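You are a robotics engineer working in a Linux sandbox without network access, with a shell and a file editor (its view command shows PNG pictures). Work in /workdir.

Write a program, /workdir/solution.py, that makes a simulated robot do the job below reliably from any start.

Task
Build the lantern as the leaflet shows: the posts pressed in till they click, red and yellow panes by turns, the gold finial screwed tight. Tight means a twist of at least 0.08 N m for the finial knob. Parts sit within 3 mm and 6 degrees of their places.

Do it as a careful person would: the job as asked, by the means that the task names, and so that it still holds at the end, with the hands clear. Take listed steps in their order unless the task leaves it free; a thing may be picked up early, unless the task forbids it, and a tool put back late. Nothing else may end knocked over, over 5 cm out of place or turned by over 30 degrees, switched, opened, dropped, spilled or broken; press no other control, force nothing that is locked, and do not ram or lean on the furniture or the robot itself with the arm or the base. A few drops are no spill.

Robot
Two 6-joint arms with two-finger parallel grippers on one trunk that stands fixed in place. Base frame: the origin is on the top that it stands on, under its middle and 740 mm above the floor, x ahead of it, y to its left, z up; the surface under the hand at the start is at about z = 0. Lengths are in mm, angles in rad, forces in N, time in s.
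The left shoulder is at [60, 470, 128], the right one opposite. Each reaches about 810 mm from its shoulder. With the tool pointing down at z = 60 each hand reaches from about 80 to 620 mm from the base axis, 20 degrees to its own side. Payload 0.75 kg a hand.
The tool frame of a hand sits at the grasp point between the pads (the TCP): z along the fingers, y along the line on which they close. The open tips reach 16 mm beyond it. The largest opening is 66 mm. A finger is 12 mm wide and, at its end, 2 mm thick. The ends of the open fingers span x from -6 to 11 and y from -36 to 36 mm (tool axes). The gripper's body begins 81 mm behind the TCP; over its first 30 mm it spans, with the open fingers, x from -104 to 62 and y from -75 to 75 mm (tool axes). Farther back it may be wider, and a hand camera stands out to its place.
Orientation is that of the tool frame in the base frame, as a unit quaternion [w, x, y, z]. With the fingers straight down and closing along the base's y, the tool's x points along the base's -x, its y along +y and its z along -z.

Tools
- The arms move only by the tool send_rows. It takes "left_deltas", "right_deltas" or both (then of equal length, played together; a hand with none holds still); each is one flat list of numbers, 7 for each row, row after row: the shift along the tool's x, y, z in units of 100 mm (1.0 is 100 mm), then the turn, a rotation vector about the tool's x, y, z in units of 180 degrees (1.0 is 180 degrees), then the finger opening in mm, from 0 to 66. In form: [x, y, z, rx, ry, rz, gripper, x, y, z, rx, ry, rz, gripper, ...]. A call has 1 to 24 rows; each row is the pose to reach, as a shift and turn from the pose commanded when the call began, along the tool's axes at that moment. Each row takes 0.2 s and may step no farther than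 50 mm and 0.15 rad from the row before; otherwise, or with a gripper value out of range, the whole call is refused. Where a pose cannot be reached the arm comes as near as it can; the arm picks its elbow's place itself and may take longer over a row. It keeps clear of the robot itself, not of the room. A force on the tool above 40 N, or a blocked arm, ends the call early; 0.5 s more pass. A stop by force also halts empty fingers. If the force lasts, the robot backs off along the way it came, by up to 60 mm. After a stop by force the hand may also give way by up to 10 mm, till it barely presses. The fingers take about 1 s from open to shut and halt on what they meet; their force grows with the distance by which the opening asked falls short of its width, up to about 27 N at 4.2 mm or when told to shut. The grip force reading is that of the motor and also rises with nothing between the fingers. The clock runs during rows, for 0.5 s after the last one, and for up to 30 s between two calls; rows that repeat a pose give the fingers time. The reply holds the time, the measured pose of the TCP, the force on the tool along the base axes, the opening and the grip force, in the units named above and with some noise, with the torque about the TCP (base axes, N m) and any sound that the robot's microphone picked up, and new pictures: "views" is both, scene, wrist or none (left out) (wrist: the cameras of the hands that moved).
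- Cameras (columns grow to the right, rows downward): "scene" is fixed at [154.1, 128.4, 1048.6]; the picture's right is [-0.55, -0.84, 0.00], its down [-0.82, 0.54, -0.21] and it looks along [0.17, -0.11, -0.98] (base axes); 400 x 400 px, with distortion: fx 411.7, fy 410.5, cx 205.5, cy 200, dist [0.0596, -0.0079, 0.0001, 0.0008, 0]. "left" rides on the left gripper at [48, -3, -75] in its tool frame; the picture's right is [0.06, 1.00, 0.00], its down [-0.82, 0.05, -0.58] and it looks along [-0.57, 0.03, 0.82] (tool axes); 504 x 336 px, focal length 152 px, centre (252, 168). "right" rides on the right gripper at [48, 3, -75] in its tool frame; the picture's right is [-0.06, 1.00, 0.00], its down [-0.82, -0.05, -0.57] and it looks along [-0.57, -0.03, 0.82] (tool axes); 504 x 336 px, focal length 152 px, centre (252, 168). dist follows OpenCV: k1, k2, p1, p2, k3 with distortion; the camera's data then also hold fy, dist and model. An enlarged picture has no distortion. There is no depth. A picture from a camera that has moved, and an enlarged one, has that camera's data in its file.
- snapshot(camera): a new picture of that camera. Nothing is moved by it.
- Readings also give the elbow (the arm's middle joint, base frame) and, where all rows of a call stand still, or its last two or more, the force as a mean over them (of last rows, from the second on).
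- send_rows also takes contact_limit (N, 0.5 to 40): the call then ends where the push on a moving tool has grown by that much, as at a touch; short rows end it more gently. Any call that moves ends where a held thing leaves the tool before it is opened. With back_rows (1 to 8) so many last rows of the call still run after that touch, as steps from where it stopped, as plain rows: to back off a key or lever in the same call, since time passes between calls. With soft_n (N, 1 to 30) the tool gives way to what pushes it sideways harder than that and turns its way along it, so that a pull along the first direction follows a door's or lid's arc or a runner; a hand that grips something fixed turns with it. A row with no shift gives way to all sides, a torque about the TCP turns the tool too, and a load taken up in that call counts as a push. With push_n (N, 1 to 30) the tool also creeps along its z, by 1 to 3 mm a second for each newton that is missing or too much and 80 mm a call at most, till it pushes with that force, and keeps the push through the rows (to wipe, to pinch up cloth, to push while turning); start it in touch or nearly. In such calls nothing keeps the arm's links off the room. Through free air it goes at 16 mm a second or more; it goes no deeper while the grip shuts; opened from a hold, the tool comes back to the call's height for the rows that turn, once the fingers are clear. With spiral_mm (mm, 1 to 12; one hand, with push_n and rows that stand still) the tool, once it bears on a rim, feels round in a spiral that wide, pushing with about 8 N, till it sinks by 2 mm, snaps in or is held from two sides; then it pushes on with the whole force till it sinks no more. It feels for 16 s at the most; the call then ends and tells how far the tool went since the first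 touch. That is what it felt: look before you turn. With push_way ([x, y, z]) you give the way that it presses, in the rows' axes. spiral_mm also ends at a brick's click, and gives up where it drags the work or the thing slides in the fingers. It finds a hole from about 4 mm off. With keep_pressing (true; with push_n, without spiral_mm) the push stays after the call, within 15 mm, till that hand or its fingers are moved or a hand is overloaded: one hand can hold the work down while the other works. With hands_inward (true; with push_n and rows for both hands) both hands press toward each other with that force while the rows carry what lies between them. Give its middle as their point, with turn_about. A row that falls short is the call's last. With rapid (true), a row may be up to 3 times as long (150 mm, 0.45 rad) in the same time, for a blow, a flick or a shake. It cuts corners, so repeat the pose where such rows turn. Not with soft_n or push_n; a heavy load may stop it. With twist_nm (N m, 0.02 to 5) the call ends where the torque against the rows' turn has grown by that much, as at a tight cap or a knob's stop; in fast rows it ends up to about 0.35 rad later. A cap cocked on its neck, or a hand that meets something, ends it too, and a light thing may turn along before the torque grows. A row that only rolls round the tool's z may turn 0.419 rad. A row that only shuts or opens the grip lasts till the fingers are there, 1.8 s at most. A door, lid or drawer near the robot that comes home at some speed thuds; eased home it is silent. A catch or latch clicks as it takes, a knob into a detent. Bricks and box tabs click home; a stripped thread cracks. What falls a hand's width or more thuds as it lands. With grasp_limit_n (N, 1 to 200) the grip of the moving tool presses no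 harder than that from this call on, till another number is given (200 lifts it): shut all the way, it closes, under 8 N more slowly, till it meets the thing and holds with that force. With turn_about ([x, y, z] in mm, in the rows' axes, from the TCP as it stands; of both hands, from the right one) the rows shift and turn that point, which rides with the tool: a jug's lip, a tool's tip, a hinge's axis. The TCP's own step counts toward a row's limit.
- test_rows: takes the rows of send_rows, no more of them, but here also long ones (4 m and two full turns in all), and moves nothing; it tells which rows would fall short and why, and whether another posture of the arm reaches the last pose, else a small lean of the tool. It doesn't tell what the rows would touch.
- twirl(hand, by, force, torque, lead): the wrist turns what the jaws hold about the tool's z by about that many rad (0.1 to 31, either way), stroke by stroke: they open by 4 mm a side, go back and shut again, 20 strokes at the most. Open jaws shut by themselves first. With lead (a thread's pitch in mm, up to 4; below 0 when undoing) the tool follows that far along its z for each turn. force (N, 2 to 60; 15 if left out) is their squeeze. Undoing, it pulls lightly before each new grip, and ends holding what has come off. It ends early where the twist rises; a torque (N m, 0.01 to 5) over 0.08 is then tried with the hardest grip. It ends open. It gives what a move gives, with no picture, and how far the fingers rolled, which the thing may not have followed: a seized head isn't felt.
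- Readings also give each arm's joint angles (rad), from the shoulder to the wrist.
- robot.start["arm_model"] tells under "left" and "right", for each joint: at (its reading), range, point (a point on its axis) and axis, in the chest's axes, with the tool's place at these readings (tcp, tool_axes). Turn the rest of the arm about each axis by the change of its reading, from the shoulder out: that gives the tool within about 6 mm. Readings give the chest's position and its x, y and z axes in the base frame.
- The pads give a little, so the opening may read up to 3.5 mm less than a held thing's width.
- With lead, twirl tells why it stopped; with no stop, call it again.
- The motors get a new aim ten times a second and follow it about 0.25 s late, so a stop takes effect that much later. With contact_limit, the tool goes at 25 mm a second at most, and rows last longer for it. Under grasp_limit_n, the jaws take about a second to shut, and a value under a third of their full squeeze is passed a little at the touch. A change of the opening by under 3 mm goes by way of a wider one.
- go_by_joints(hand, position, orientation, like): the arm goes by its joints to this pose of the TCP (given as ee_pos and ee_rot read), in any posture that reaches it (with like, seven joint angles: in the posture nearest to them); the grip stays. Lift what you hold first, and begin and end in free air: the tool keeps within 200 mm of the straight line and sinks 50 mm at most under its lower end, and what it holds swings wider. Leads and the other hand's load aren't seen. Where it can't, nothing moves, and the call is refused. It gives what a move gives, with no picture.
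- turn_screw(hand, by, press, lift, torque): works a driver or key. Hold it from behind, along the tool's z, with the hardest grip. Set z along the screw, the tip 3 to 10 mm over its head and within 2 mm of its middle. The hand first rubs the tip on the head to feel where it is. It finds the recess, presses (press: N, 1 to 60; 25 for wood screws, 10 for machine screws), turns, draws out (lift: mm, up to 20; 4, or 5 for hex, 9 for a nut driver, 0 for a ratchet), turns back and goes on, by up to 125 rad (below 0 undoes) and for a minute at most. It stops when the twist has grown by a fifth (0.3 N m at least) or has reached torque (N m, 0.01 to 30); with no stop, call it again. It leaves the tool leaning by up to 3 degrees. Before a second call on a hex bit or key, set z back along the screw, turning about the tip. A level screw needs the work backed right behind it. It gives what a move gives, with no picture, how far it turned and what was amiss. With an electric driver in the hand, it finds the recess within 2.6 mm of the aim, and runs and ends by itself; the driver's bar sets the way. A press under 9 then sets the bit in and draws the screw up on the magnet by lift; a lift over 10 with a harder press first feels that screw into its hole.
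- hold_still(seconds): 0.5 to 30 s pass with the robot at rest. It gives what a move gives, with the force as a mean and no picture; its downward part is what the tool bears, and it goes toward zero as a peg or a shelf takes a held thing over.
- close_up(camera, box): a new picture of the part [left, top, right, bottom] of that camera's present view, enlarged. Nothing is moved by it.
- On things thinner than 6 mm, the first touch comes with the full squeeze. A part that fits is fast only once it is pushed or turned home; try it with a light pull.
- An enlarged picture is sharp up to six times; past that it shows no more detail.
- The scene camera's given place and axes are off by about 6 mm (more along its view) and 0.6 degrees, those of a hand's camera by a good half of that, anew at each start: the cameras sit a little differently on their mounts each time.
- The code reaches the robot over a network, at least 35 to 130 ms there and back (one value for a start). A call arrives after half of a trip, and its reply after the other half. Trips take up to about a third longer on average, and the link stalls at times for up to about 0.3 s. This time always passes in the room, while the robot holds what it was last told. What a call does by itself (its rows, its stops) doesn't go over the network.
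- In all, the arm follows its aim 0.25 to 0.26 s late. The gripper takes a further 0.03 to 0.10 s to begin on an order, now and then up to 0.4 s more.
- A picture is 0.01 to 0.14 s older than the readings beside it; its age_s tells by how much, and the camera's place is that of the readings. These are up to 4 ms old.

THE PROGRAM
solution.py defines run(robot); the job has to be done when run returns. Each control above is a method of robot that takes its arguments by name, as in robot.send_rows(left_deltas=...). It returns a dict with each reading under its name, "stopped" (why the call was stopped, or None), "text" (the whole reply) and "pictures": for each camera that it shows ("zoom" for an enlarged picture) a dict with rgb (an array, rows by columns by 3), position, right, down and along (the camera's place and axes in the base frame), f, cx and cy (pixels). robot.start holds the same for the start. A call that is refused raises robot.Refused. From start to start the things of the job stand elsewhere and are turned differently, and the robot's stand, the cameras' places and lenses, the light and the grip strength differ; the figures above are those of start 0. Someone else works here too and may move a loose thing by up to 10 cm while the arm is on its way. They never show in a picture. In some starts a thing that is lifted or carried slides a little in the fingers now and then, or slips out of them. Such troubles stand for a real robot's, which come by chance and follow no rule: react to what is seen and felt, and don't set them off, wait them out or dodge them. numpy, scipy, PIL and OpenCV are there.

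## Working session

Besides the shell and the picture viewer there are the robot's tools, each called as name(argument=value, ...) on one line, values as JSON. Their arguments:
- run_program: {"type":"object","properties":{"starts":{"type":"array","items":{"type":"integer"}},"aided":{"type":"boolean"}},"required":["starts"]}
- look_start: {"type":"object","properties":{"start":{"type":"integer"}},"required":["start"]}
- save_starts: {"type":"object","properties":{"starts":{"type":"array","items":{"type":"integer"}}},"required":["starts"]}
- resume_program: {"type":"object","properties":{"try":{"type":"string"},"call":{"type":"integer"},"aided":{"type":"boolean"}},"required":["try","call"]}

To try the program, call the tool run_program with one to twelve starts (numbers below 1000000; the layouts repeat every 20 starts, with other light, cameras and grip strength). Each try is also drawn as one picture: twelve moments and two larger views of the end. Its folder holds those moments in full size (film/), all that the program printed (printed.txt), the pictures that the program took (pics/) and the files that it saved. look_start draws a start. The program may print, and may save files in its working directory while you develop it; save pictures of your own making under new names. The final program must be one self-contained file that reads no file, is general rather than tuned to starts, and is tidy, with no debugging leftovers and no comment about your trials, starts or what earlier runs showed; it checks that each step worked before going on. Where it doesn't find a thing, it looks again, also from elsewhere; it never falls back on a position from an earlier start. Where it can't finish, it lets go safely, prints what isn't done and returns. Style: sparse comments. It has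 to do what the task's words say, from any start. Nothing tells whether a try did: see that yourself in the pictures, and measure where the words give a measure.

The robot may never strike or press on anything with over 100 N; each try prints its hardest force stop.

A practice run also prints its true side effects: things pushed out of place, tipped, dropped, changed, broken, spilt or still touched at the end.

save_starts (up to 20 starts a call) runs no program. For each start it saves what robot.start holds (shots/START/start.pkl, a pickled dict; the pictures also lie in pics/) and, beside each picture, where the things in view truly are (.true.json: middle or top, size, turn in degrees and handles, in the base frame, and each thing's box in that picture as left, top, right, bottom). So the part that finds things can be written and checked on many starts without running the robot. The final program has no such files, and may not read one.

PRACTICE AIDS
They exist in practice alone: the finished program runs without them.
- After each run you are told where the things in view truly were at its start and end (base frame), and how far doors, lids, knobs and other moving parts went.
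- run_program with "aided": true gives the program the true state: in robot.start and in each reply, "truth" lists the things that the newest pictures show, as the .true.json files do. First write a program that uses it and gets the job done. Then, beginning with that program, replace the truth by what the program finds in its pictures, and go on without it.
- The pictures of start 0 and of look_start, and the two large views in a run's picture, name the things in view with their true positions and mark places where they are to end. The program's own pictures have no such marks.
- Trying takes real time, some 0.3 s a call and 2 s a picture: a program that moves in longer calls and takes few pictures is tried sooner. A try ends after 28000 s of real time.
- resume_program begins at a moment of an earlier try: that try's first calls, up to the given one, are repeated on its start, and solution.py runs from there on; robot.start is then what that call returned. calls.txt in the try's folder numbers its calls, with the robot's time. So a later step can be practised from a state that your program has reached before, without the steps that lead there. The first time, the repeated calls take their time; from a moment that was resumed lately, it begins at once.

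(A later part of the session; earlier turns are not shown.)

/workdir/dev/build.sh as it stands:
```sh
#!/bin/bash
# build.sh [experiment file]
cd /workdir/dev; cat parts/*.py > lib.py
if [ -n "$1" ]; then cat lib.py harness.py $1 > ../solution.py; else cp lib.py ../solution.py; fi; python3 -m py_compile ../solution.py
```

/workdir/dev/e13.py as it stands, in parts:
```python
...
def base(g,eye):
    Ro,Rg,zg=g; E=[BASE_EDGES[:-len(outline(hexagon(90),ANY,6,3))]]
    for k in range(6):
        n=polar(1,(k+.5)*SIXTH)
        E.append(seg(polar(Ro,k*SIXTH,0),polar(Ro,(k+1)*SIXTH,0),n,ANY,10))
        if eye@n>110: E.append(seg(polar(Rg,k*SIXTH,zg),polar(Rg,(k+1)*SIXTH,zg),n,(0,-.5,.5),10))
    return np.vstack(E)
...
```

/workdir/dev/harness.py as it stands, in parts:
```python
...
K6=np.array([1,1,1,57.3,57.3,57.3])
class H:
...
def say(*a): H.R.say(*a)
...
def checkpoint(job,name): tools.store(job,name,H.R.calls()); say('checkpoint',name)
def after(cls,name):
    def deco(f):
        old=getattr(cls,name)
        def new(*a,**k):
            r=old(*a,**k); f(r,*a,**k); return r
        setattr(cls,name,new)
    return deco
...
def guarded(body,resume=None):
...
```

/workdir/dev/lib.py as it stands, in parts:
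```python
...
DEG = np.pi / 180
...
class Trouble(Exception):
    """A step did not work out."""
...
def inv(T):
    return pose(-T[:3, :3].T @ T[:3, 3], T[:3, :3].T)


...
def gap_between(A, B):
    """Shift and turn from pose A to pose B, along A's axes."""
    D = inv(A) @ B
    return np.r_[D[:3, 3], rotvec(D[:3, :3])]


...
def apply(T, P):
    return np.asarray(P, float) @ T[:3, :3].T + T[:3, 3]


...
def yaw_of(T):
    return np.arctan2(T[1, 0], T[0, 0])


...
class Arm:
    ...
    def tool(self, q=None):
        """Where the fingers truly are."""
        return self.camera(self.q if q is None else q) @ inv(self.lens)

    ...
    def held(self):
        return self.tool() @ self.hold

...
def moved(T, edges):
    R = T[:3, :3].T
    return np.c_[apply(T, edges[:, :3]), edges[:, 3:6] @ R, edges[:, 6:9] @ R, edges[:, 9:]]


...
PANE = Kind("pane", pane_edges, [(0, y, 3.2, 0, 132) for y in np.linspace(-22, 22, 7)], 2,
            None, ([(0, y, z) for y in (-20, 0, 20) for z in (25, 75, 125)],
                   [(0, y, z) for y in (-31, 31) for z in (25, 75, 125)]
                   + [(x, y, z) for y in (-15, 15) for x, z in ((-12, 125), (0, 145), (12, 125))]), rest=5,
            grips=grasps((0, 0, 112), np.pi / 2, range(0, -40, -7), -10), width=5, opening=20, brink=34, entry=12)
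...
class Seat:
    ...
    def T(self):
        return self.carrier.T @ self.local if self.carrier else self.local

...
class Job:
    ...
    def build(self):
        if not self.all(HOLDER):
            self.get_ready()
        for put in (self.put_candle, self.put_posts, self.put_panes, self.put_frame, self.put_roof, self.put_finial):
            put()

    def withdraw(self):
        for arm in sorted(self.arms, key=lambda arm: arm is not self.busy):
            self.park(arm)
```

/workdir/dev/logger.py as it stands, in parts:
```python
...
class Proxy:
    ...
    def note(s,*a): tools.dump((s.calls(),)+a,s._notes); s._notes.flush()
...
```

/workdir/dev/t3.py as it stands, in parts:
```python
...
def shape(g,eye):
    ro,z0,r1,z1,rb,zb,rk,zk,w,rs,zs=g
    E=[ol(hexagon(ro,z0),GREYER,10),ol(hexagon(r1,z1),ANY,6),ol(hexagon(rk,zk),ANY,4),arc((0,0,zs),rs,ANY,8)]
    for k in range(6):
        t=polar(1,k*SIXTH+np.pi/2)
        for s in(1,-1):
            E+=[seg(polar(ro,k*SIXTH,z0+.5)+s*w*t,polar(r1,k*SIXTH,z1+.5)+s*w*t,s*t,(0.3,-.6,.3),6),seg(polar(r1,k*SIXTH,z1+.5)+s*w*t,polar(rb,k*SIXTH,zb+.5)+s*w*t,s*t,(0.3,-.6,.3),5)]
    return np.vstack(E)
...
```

```bash
cd /workdir/dev; df -h /workdir | tail -1; rm -f cal.pkl; du -sh ../runs; cat > x15.py <<'EOF'
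def f2(x): return np.round(x,2)
def rel(job,T): return f2(gap_between(job.base.T,T)[:3])
_best_fit=best_fit
def best_fit(sights,guess,doubt,slack,starts=()):
    fit=_best_fit(sights,guess,doubt,slack,starts)
    who=sys._getframe(1).f_code.co_name; th=sys._getframe(1).f_locals.get('thing'); name=who+(' '+th.kind.name if th else '')
    v=sights[0][0]
    E=np.vstack([moved(fit.T,shape(apply(inv(fit.T),v.T[:3,3]))) for _,shape in sights])
    H.R.note('fit',name,v,E,guess,fit.T,fit.share,fit.seen)
    d=gap_between(guess,fit.T); R=guess[:3,:3]
    say('  fit',name,'slack',slack,'moved',f2(R@d[:3]),f2(R@d[3:]/DEG),'share %.2f good %d'%(fit.share,fit.good),'at',f2(fit.T[:3,3]))
    return fit
@after(Survey,'find')
def _(r,s,group,span): say('find',group[0].kind.name,round(r[0],2),f2(r[1][:2,3]),round(yaw_of(r[1])/DEG))
@after(Job,'calibrate')
def _(r,job,a,s): say(a.hand,len(s),a.error*np.r_[[57.3]*6,K6,1,1,1],job.base.T[:3,3],yaw_of(job.base.T)/DEG)
@after(Job,'peck')
def _(r,job,arm,touch): say('  peck',f2(r),'off',f2((arm.held()-touch)[:2,3]))
@after(Arm,'press')
def _(r,arm,T,point,force,*a): say('  press',force,'short',f2(arm.held()[:3,3]-(T@arm.hold)[:3,3]),arm.heard,'F',H.R.last[arm.hand+'_contact_force'],'gap',arm.gap)
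@after(Arm,'roll')
def _(r,arm,by,*a,**k): say('  roll',f2(by),r[0],round(r[1],3),'q6',round(arm.q[5],3),'gap',arm.gap,'z',f2(arm.tool()[:3,3]))
@after(Job,'take')
def _(r,job,arm,thing,grip): say('take',thing.kind.name,thing.tint,arm.hand,r,'gap',arm.gap,'lean',round(np.arccos(-grip[2,2])/DEG),'hold dev',f2(gap_between(inv(grip),arm.hold)*K6) if r else '')
@after(Job,'let_go')
def _(r,job,arm,seat,P): say('LET GO',arm.hand,f2(P[:3,3]))
@after(Job,'line_up')
def _(r,job,arm,seat): say('line_up',f2(r[:3,3]),'q',f2(arm.q),'gap',arm.gap)
_init=Trouble.__init__
def _tr(s,*a): _init(s,*a); say('TROUBLE',*a,[f.name for f in traceback.extract_stack()[-6:-1]])
Trouble.__init__=_tr
_install=Job.install
def install(job,things,seat):
    n=sum(t.placed for t in job.things)
    if sys._getframe(1).f_code.co_name!='pass_on' and not(things[0].kind is PANE and things[0].seat is not None and things[0].seat.carrier): checkpoint(job,str(n))
    say('=== install',things[0].kind.name,n)
    return _install(job,things,seat)
Job.install=install
def body(job):
    try:
        job.build(); print('done')
    except Trouble as e:
        print('Trouble',e); checkpoint(job,'fail')
    job.withdraw()
    print('time',H.R.last['time'],'placed',sum(t.placed for t in job.things))
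run=guarded(body)
EOF
./build.sh x15.py
```

```text
/dev/vda        252G  2.6G   79G   4% /
844M	../runs
```

run_program(starts=[0,4,10,12,13,14])

```text
start 0: the program ran to its end; ended at 1068 s after 672 calls; force stops 0; side effects: lantern pane is still touched; picture: runs/025_start0/film.png
truly, at the start (base frame, mm): electric candle middle [451.0, -21.0, 36.0], turned -78.0 degrees; red pane middle [397.0, -265.0, 71.0], turned -86.0 degrees; red pane middle [438.0, -262.0, 71.0], turned -86.0 degrees; yellow pane middle [443.0, -342.0, 71.0], turned -86.0 degrees; red pane middle [483.0, -260.0, 71.0], turned -86.0 degrees; yellow pane middle [488.0, -339.0, 71.0], turned -86.0 degrees; lantern frame middle [191.0, 188.0, 7.0], turned -35.0 degrees; lantern roof middle [187.0, -296.0, 35.0], turned 13.0 degrees; lantern post middle [404.0, 239.0, 79.0], turned 110.0 degrees; lantern post middle [422.0, 190.0, 79.0], turned 110.0 degrees; lantern post middle [440.0, 142.0, 79.0], turned 110.0 degrees; lantern post middle [453.0, 257.0, 79.0], turned 110.0 degrees; lantern post middle [471.0, 208.0, 79.0], turned 110.0 degrees; lantern post middle [489.0, 160.0, 79.0], turned 110.0 degrees; finial knob middle [326.0, -220.0, 22.0], turned 84.0 degrees; post holder middle [447.0, 199.0, 9.0], turned -70.0 degrees
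truly, at the end (base frame, mm): electric candle middle [286.0, -70.0, 54.0], turned -63.0 degrees; red pane middle [313.0, -22.0, 84.0], turned -30.0 degrees; yellow pane middle [256.0, -19.0, 84.0], turned -150.0 degrees; red pane middle [223.0, -70.0, 84.0], turned -90.0 degrees; yellow pane middle [258.0, -118.0, 84.0], turned -30.0 degrees; red pane middle [312.0, -403.0, 241.0], turned 18.0 degrees; yellow pane middle [490.0, -338.0, 71.0], turned -86.0 degrees; lantern frame middle [191.0, 188.0, 7.0], turned -35.0 degrees; lantern roof middle [187.0, -296.0, 35.0], turned 13.0 degrees; lantern post middle [286.0, -138.0, 92.0], turned 75.0 degrees; lantern post middle [344.0, -104.0, 92.0], turned 90.0 degrees; lantern post middle [344.0, -36.0, 92.0], turned 90.0 degrees; lantern post middle [227.0, -104.0, 92.0], turned 60.0 degrees; lantern post middle [285.0, -2.0, 92.0], turned 76.0 degrees; lantern post middle [227.0, -36.0, 92.0], turned 75.0 degrees; finial knob middle [326.0, -220.0, 22.0], turned 84.0 degrees
Trouble the pane does not go into its place
time 1067.8 placed 11

start 4: the program ran to its end; ended at 1091 s after 647 calls; force stops 0; side effects: none; picture: runs/025_start4/film.png
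truly, at the start (base frame, mm): electric candle middle [607.0, 242.0, 36.0], turned -68.0 degrees; red pane middle [403.0, -292.0, 71.0], turned -99.0 degrees; yellow pane middle [388.0, -370.0, 71.0], turned -99.0 degrees; red pane middle [445.0, -298.0, 71.0], turned -99.0 degrees; yellow pane middle [432.0, -377.0, 71.0], turned -99.0 degrees; red pane middle [489.0, -305.0, 71.0], turned -99.0 degrees; yellow pane middle [476.0, -384.0, 71.0], turned -99.0 degrees; lantern frame middle [184.0, 174.0, 7.0], turned -162.0 degrees; lantern roof middle [137.0, -305.0, 35.0], turned 161.0 degrees; lantern post middle [385.0, 274.0, 79.0], turned 77.0 degrees; lantern post middle [373.0, 223.0, 79.0], turned 77.0 degrees; lantern post middle [361.0, 173.0, 79.0], turned 77.0 degrees; lantern post middle [436.0, 262.0, 79.0], turned 77.0 degrees; lantern post middle [424.0, 211.0, 79.0], turned 77.0 degrees; lantern post middle [412.0, 161.0, 79.0], turned 77.0 degrees; finial knob middle [452.0, 95.0, 22.0], turned 101.0 degrees
truly, at the end (base frame, mm): electric candle middle [284.0, -71.0, 54.0], turned -112.0 degrees; red pane middle [221.0, -72.0, 84.0], turned -89.0 degrees; yellow pane middle [256.0, -123.0, 84.0], turned 151.0 degrees; red pane middle [315.0, -121.0, 84.0], turned 31.0 degrees; lantern frame middle [284.0, -71.0, 159.0], turned -149.0 degrees; lantern roof middle [284.0, -71.0, 192.0], turned 149.0 degrees; lantern post middle [226.0, -106.0, 92.0], turned 32.0 degrees; lantern post middle [285.0, -139.0, 92.0], turned 48.0 degrees; lantern post middle [344.0, -104.0, 92.0], turned 63.0 degrees; lantern post middle [342.0, -36.0, 92.0], turned 47.0 degrees; lantern post middle [224.0, -38.0, 92.0], turned 48.0 degrees; lantern post middle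 [283.0, -3.0, 92.0], turned 62.0 degrees; finial knob middle [284.0, -71.0, 239.0], turned 90.0 degrees; front stop middle [264.0, 400.0, 30.0], turned -90.0 degrees; front stop middle [264.0, 468.0, 30.0], turned -90.0 degrees; yellow price ticket middle [216.0, 400.0, 23.0], turned -90.0 degrees
done
time 1091.2 placed 16

start 10: the program ran to its end; ended at 1082 s after 692 calls; force stops 0; side effects: none; picture: runs/025_start10/film.png
truly, at the start (base frame, mm): electric candle middle [551.0, 237.0, 36.0], turned -129.0 degrees; red pane middle [418.0, -300.0, 71.0], turned -91.0 degrees; yellow pane middle [413.0, -380.0, 71.0], turned -91.0 degrees; red pane middle [459.0, -301.0, 71.0], turned -91.0 degrees; yellow pane middle [458.0, -381.0, 71.0], turned -91.0 degrees; red pane middle [504.0, -302.0, 71.0], turned -91.0 degrees; yellow pane middle [503.0, -382.0, 71.0], turned -91.0 degrees; lantern frame middle [150.0, 222.0, 7.0], turned 59.0 degrees; lantern roof middle [85.0, -195.0, 35.0], turned 107.0 degrees; lantern post middle [404.0, 273.0, 79.0], turned 79.0 degrees; lantern post middle [394.0, 222.0, 79.0], turned 79.0 degrees; lantern post middle [385.0, 171.0, 79.0], turned 79.0 degrees; lantern post middle [455.0, 264.0, 79.0], turned 79.0 degrees; lantern post middle [445.0, 212.0, 79.0], turned 79.0 degrees; lantern post middle [436.0, 161.0, 79.0], turned 79.0 degrees; finial knob middle [402.0, -149.0, 22.0], turned -36.0 degrees
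truly, at the end (base frame, mm): electric candle middle [285.0, -70.0, 54.0], turned -159.0 degrees; red pane middle [314.0, -18.0, 84.0], turned -30.0 degrees; yellow pane middle [255.0, -19.0, 84.0], turned -149.0 degrees; red pane middle [230.0, -70.0, 84.0], turned -89.0 degrees; yellow pane middle [255.0, -124.0, 84.0], turned 151.0 degrees; red pane middle [315.0, -120.0, 84.0], turned 31.0 degrees; yellow pane middle [344.0, -69.0, 84.0], turned -89.0 degrees; lantern frame middle [285.0, -69.0, 159.0], turned 91.0 degrees; lantern roof middle [98.0, -185.0, 35.0], turned 98.0 degrees; lantern post middle [227.0, -104.0, 92.0], turned 28.0 degrees; lantern post middle [286.0, -138.0, 92.0], turned 29.0 degrees; lantern post middle [344.0, -103.0, 92.0], turned 61.0 degrees; lantern post middle [344.0, -35.0, 92.0], turned 45.0 degrees; lantern post middle [226.0, -36.0, 92.0], turned 45.0 degrees; lantern post middle [284.0, -2.0, 92.0], turned 63.0 degrees; finial knob middle [402.0, -149.0, 22.0], turned -36.0 degrees
Trouble cannot get hold of the roof
time 1082.4 placed 14

start 12: the program ran to its end; ended at 1131 s after 676 calls; force stops 0; side effects: none; picture: runs/025_start12/film.png
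truly, at the start (base frame, mm): electric candle middle [444.0, -2.0, 36.0], turned -156.0 degrees; red pane middle [381.0, -304.0, 71.0], turned -104.0 degrees; yellow pane middle [359.0, -381.0, 71.0], turned -104.0 degrees; red pane middle [421.0, -314.0, 71.0], turned -104.0 degrees; yellow pane middle [402.0, -392.0, 71.0], turned -104.0 degrees; red pane middle [465.0, -325.0, 71.0], turned -104.0 degrees; yellow pane middle [446.0, -402.0, 71.0], turned -104.0 degrees; lantern frame middle [233.0, 167.0, 7.0], turned -120.0 degrees; lantern roof middle [212.0, -316.0, 35.0], turned 117.0 degrees; lantern post middle [447.0, 182.0, 79.0], turned 92.0 degrees; lantern post middle [449.0, 130.0, 79.0], turned 92.0 degrees; lantern post middle [451.0, 78.0, 79.0], turned 92.0 degrees; lantern post middle [499.0, 184.0, 79.0], turned 92.0 degrees; lantern post middle [501.0, 132.0, 79.0], turned 92.0 degrees; lantern post middle [503.0, 80.0, 79.0], turned 92.0 degrees; finial knob middle [474.0, -196.0, 22.0], turned -140.0 degrees
truly, at the end (base frame, mm): electric candle middle [286.0, -72.0, 54.0], turned -142.0 degrees; yellow pane middle [258.0, -120.0, 84.0], turned 149.0 degrees; red pane middle [315.0, -124.0, 84.0], turned -151.0 degrees; lantern frame middle [285.0, -73.0, 159.0], turned -151.0 degrees; lantern roof middle [285.0, -73.0, 192.0], turned 147.0 degrees; lantern post middle [285.0, -141.0, 92.0], turned 58.0 degrees; lantern post middle [344.0, -108.0, 92.0], turned 73.0 degrees; lantern post middle [226.0, -106.0, 92.0], turned 58.0 degrees; lantern post middle [345.0, -40.0, 92.0], turned 59.0 degrees; lantern post middle [227.0, -38.0, 92.0], turned 72.0 degrees; finial knob middle [285.0, -73.0, 239.0], turned -109.0 degrees;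 front stop middle [264.0, 400.0, 30.0], turned -90.0 degrees; front stop middle [264.0, 468.0, 30.0], turned -90.0 degrees; small yellow cup middle [350.0, 372.0, 30.0], turned -65.0 degrees; small red cup middle [350.0, 460.0, 30.0], turned -90.0 degrees; yellow price ticket middle [216.0, 400.0, 23.0], turned -90.0 degrees
done
time 1130.9 placed 16

start 13: the program ran to its end; ended at 960 s after 603 calls; force stops 0; side effects: lantern pane is still touched; picture: runs/025_start13/film.png
truly, at the start (base frame, mm): electric candle middle [518.0, -32.0, 36.0], turned -27.0 degrees; red pane middle [406.0, -224.0, 71.0], turned -74.0 degrees; yellow pane middle [425.0, -302.0, 71.0], turned -74.0 degrees; red pane middle [446.0, -212.0, 71.0], turned -74.0 degrees; yellow pane middle [468.0, -289.0, 71.0], turned -74.0 degrees; red pane middle [489.0, -200.0, 71.0], turned -74.0 degrees; yellow pane middle [511.0, -277.0, 71.0], turned -74.0 degrees; lantern frame middle [98.0, 205.0, 7.0], turned 75.0 degrees; lantern roof middle [197.0, -305.0, 35.0], turned 51.0 degrees; lantern post middle [356.0, 278.0, 79.0], turned 72.0 degrees; lantern post middle [340.0, 229.0, 79.0], turned 72.0 degrees; lantern post middle [325.0, 179.0, 79.0], turned 72.0 degrees; lantern post middle [406.0, 262.0, 79.0], turned 72.0 degrees; lantern post middle [390.0, 213.0, 79.0], turned 72.0 degrees; lantern post middle [374.0, 163.0, 79.0], turned 72.0 degrees; finial knob middle [448.0, -97.0, 22.0], turned 123.0 degrees
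truly, at the end (base frame, mm): electric candle middle [284.0, -26.0, 54.0], turned -10.0 degrees; red pane middle [308.0, 24.0, 84.0], turned -26.0 degrees; yellow pane middle [305.0, -405.0, 238.0], turned -162.0 degrees; red pane middle [446.0, -213.0, 71.0], turned -74.0 degrees; yellow pane middle [468.0, -290.0, 71.0], turned -74.0 degrees; red pane middle [489.0, -200.0, 71.0], turned -74.0 degrees; yellow pane middle [511.0, -277.0, 71.0], turned -74.0 degrees; lantern frame middle [98.0, 205.0, 7.0], turned 75.0 degrees; lantern roof middle [197.0, -305.0, 35.0], turned 51.0 degrees; lantern post middle [288.0, -93.0, 92.0], turned 48.0 degrees; lantern post middle [345.0, -55.0, 92.0], turned 64.0 degrees; lantern post middle [227.0, -63.0, 92.0], turned 49.0 degrees; lantern post middle [340.0, 13.0, 92.0], turned 33.0 degrees; lantern post middle [223.0, 5.0, 92.0], turned 52.0 degrees; lantern post middle [279.0, 43.0, 92.0], turned 64.0 degrees; finial knob middle [448.0, -97.0, 22.0], turned 123.0 degrees
Trouble the pane does not go into its place
time 959.9 placed 8

start 14: the program ran to its end; ended at 776 s after 474 calls; force stops 0; side effects: lantern pane is still touched; picture: runs/025_start14/film.png
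truly, at the start (base frame, mm): electric candle middle [476.0, -36.0, 36.0], turned -35.0 degrees; red pane middle [418.0, -197.0, 71.0], turned -85.0 degrees; yellow pane middle [422.0, -277.0, 71.0], turned -85.0 degrees; red pane middle [460.0, -193.0, 71.0], turned -85.0 degrees; yellow pane middle [467.0, -273.0, 71.0], turned -85.0 degrees; red pane middle [505.0, -189.0, 71.0], turned -85.0 degrees; yellow pane middle [512.0, -269.0, 71.0], turned -85.0 degrees; lantern frame middle [168.0, 219.0, 7.0], turned 175.0 degrees; lantern roof middle [278.0, -340.0, 35.0], turned 110.0 degrees; lantern post middle [357.0, 209.0, 79.0], turned 127.0 degrees; lantern post middle [388.0, 168.0, 79.0], turned 127.0 degrees; lantern post middle [420.0, 126.0, 79.0], turned 127.0 degrees; lantern post middle [399.0, 241.0, 79.0], turned 127.0 degrees; lantern post middle [430.0, 199.0, 79.0], turned 127.0 degrees; lantern post middle [461.0, 158.0, 79.0], turned 127.0 degrees; finial knob middle [344.0, -158.0, 22.0], turned 126.0 degrees
truly, at the end (base frame, mm): electric candle middle [285.0, -20.0, 54.0], turned -20.0 degrees; red pane middle [315.0, 31.0, 84.0], turned -30.0 degrees; yellow pane middle [256.0, 31.0, 84.0], turned 30.0 degrees; red pane middle [230.0, -20.0, 84.0], turned -90.0 degrees; yellow pane middle [256.0, -71.0, 84.0], turned -30.0 degrees; red pane middle [302.0, -402.0, 247.0], turned 18.0 degrees; yellow pane middle [511.0, -269.0, 71.0], turned -85.0 degrees; lantern frame middle [168.0, 219.0, 7.0], turned 175.0 degrees; lantern roof middle [278.0, -340.0, 35.0], turned 110.0 degrees; lantern post middle [285.0, -88.0, 92.0], turned 91.0 degrees; lantern post middle [344.0, -54.0, 92.0], turned 107.0 degrees; lantern post middle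 [226.0, 14.0, 92.0], turned 106.0 degrees; lantern post middle [344.0, 14.0, 92.0], turned 106.0 degrees; lantern post middle [226.0, -54.0, 92.0], turned 91.0 degrees; lantern post middle [285.0, 48.0, 92.0], turned 107.0 degrees; finial knob middle [344.0, -158.0, 22.0], turned 126.0 degrees
Trouble the pane does not reach its place as it is held
time 775.5 placed 11
```

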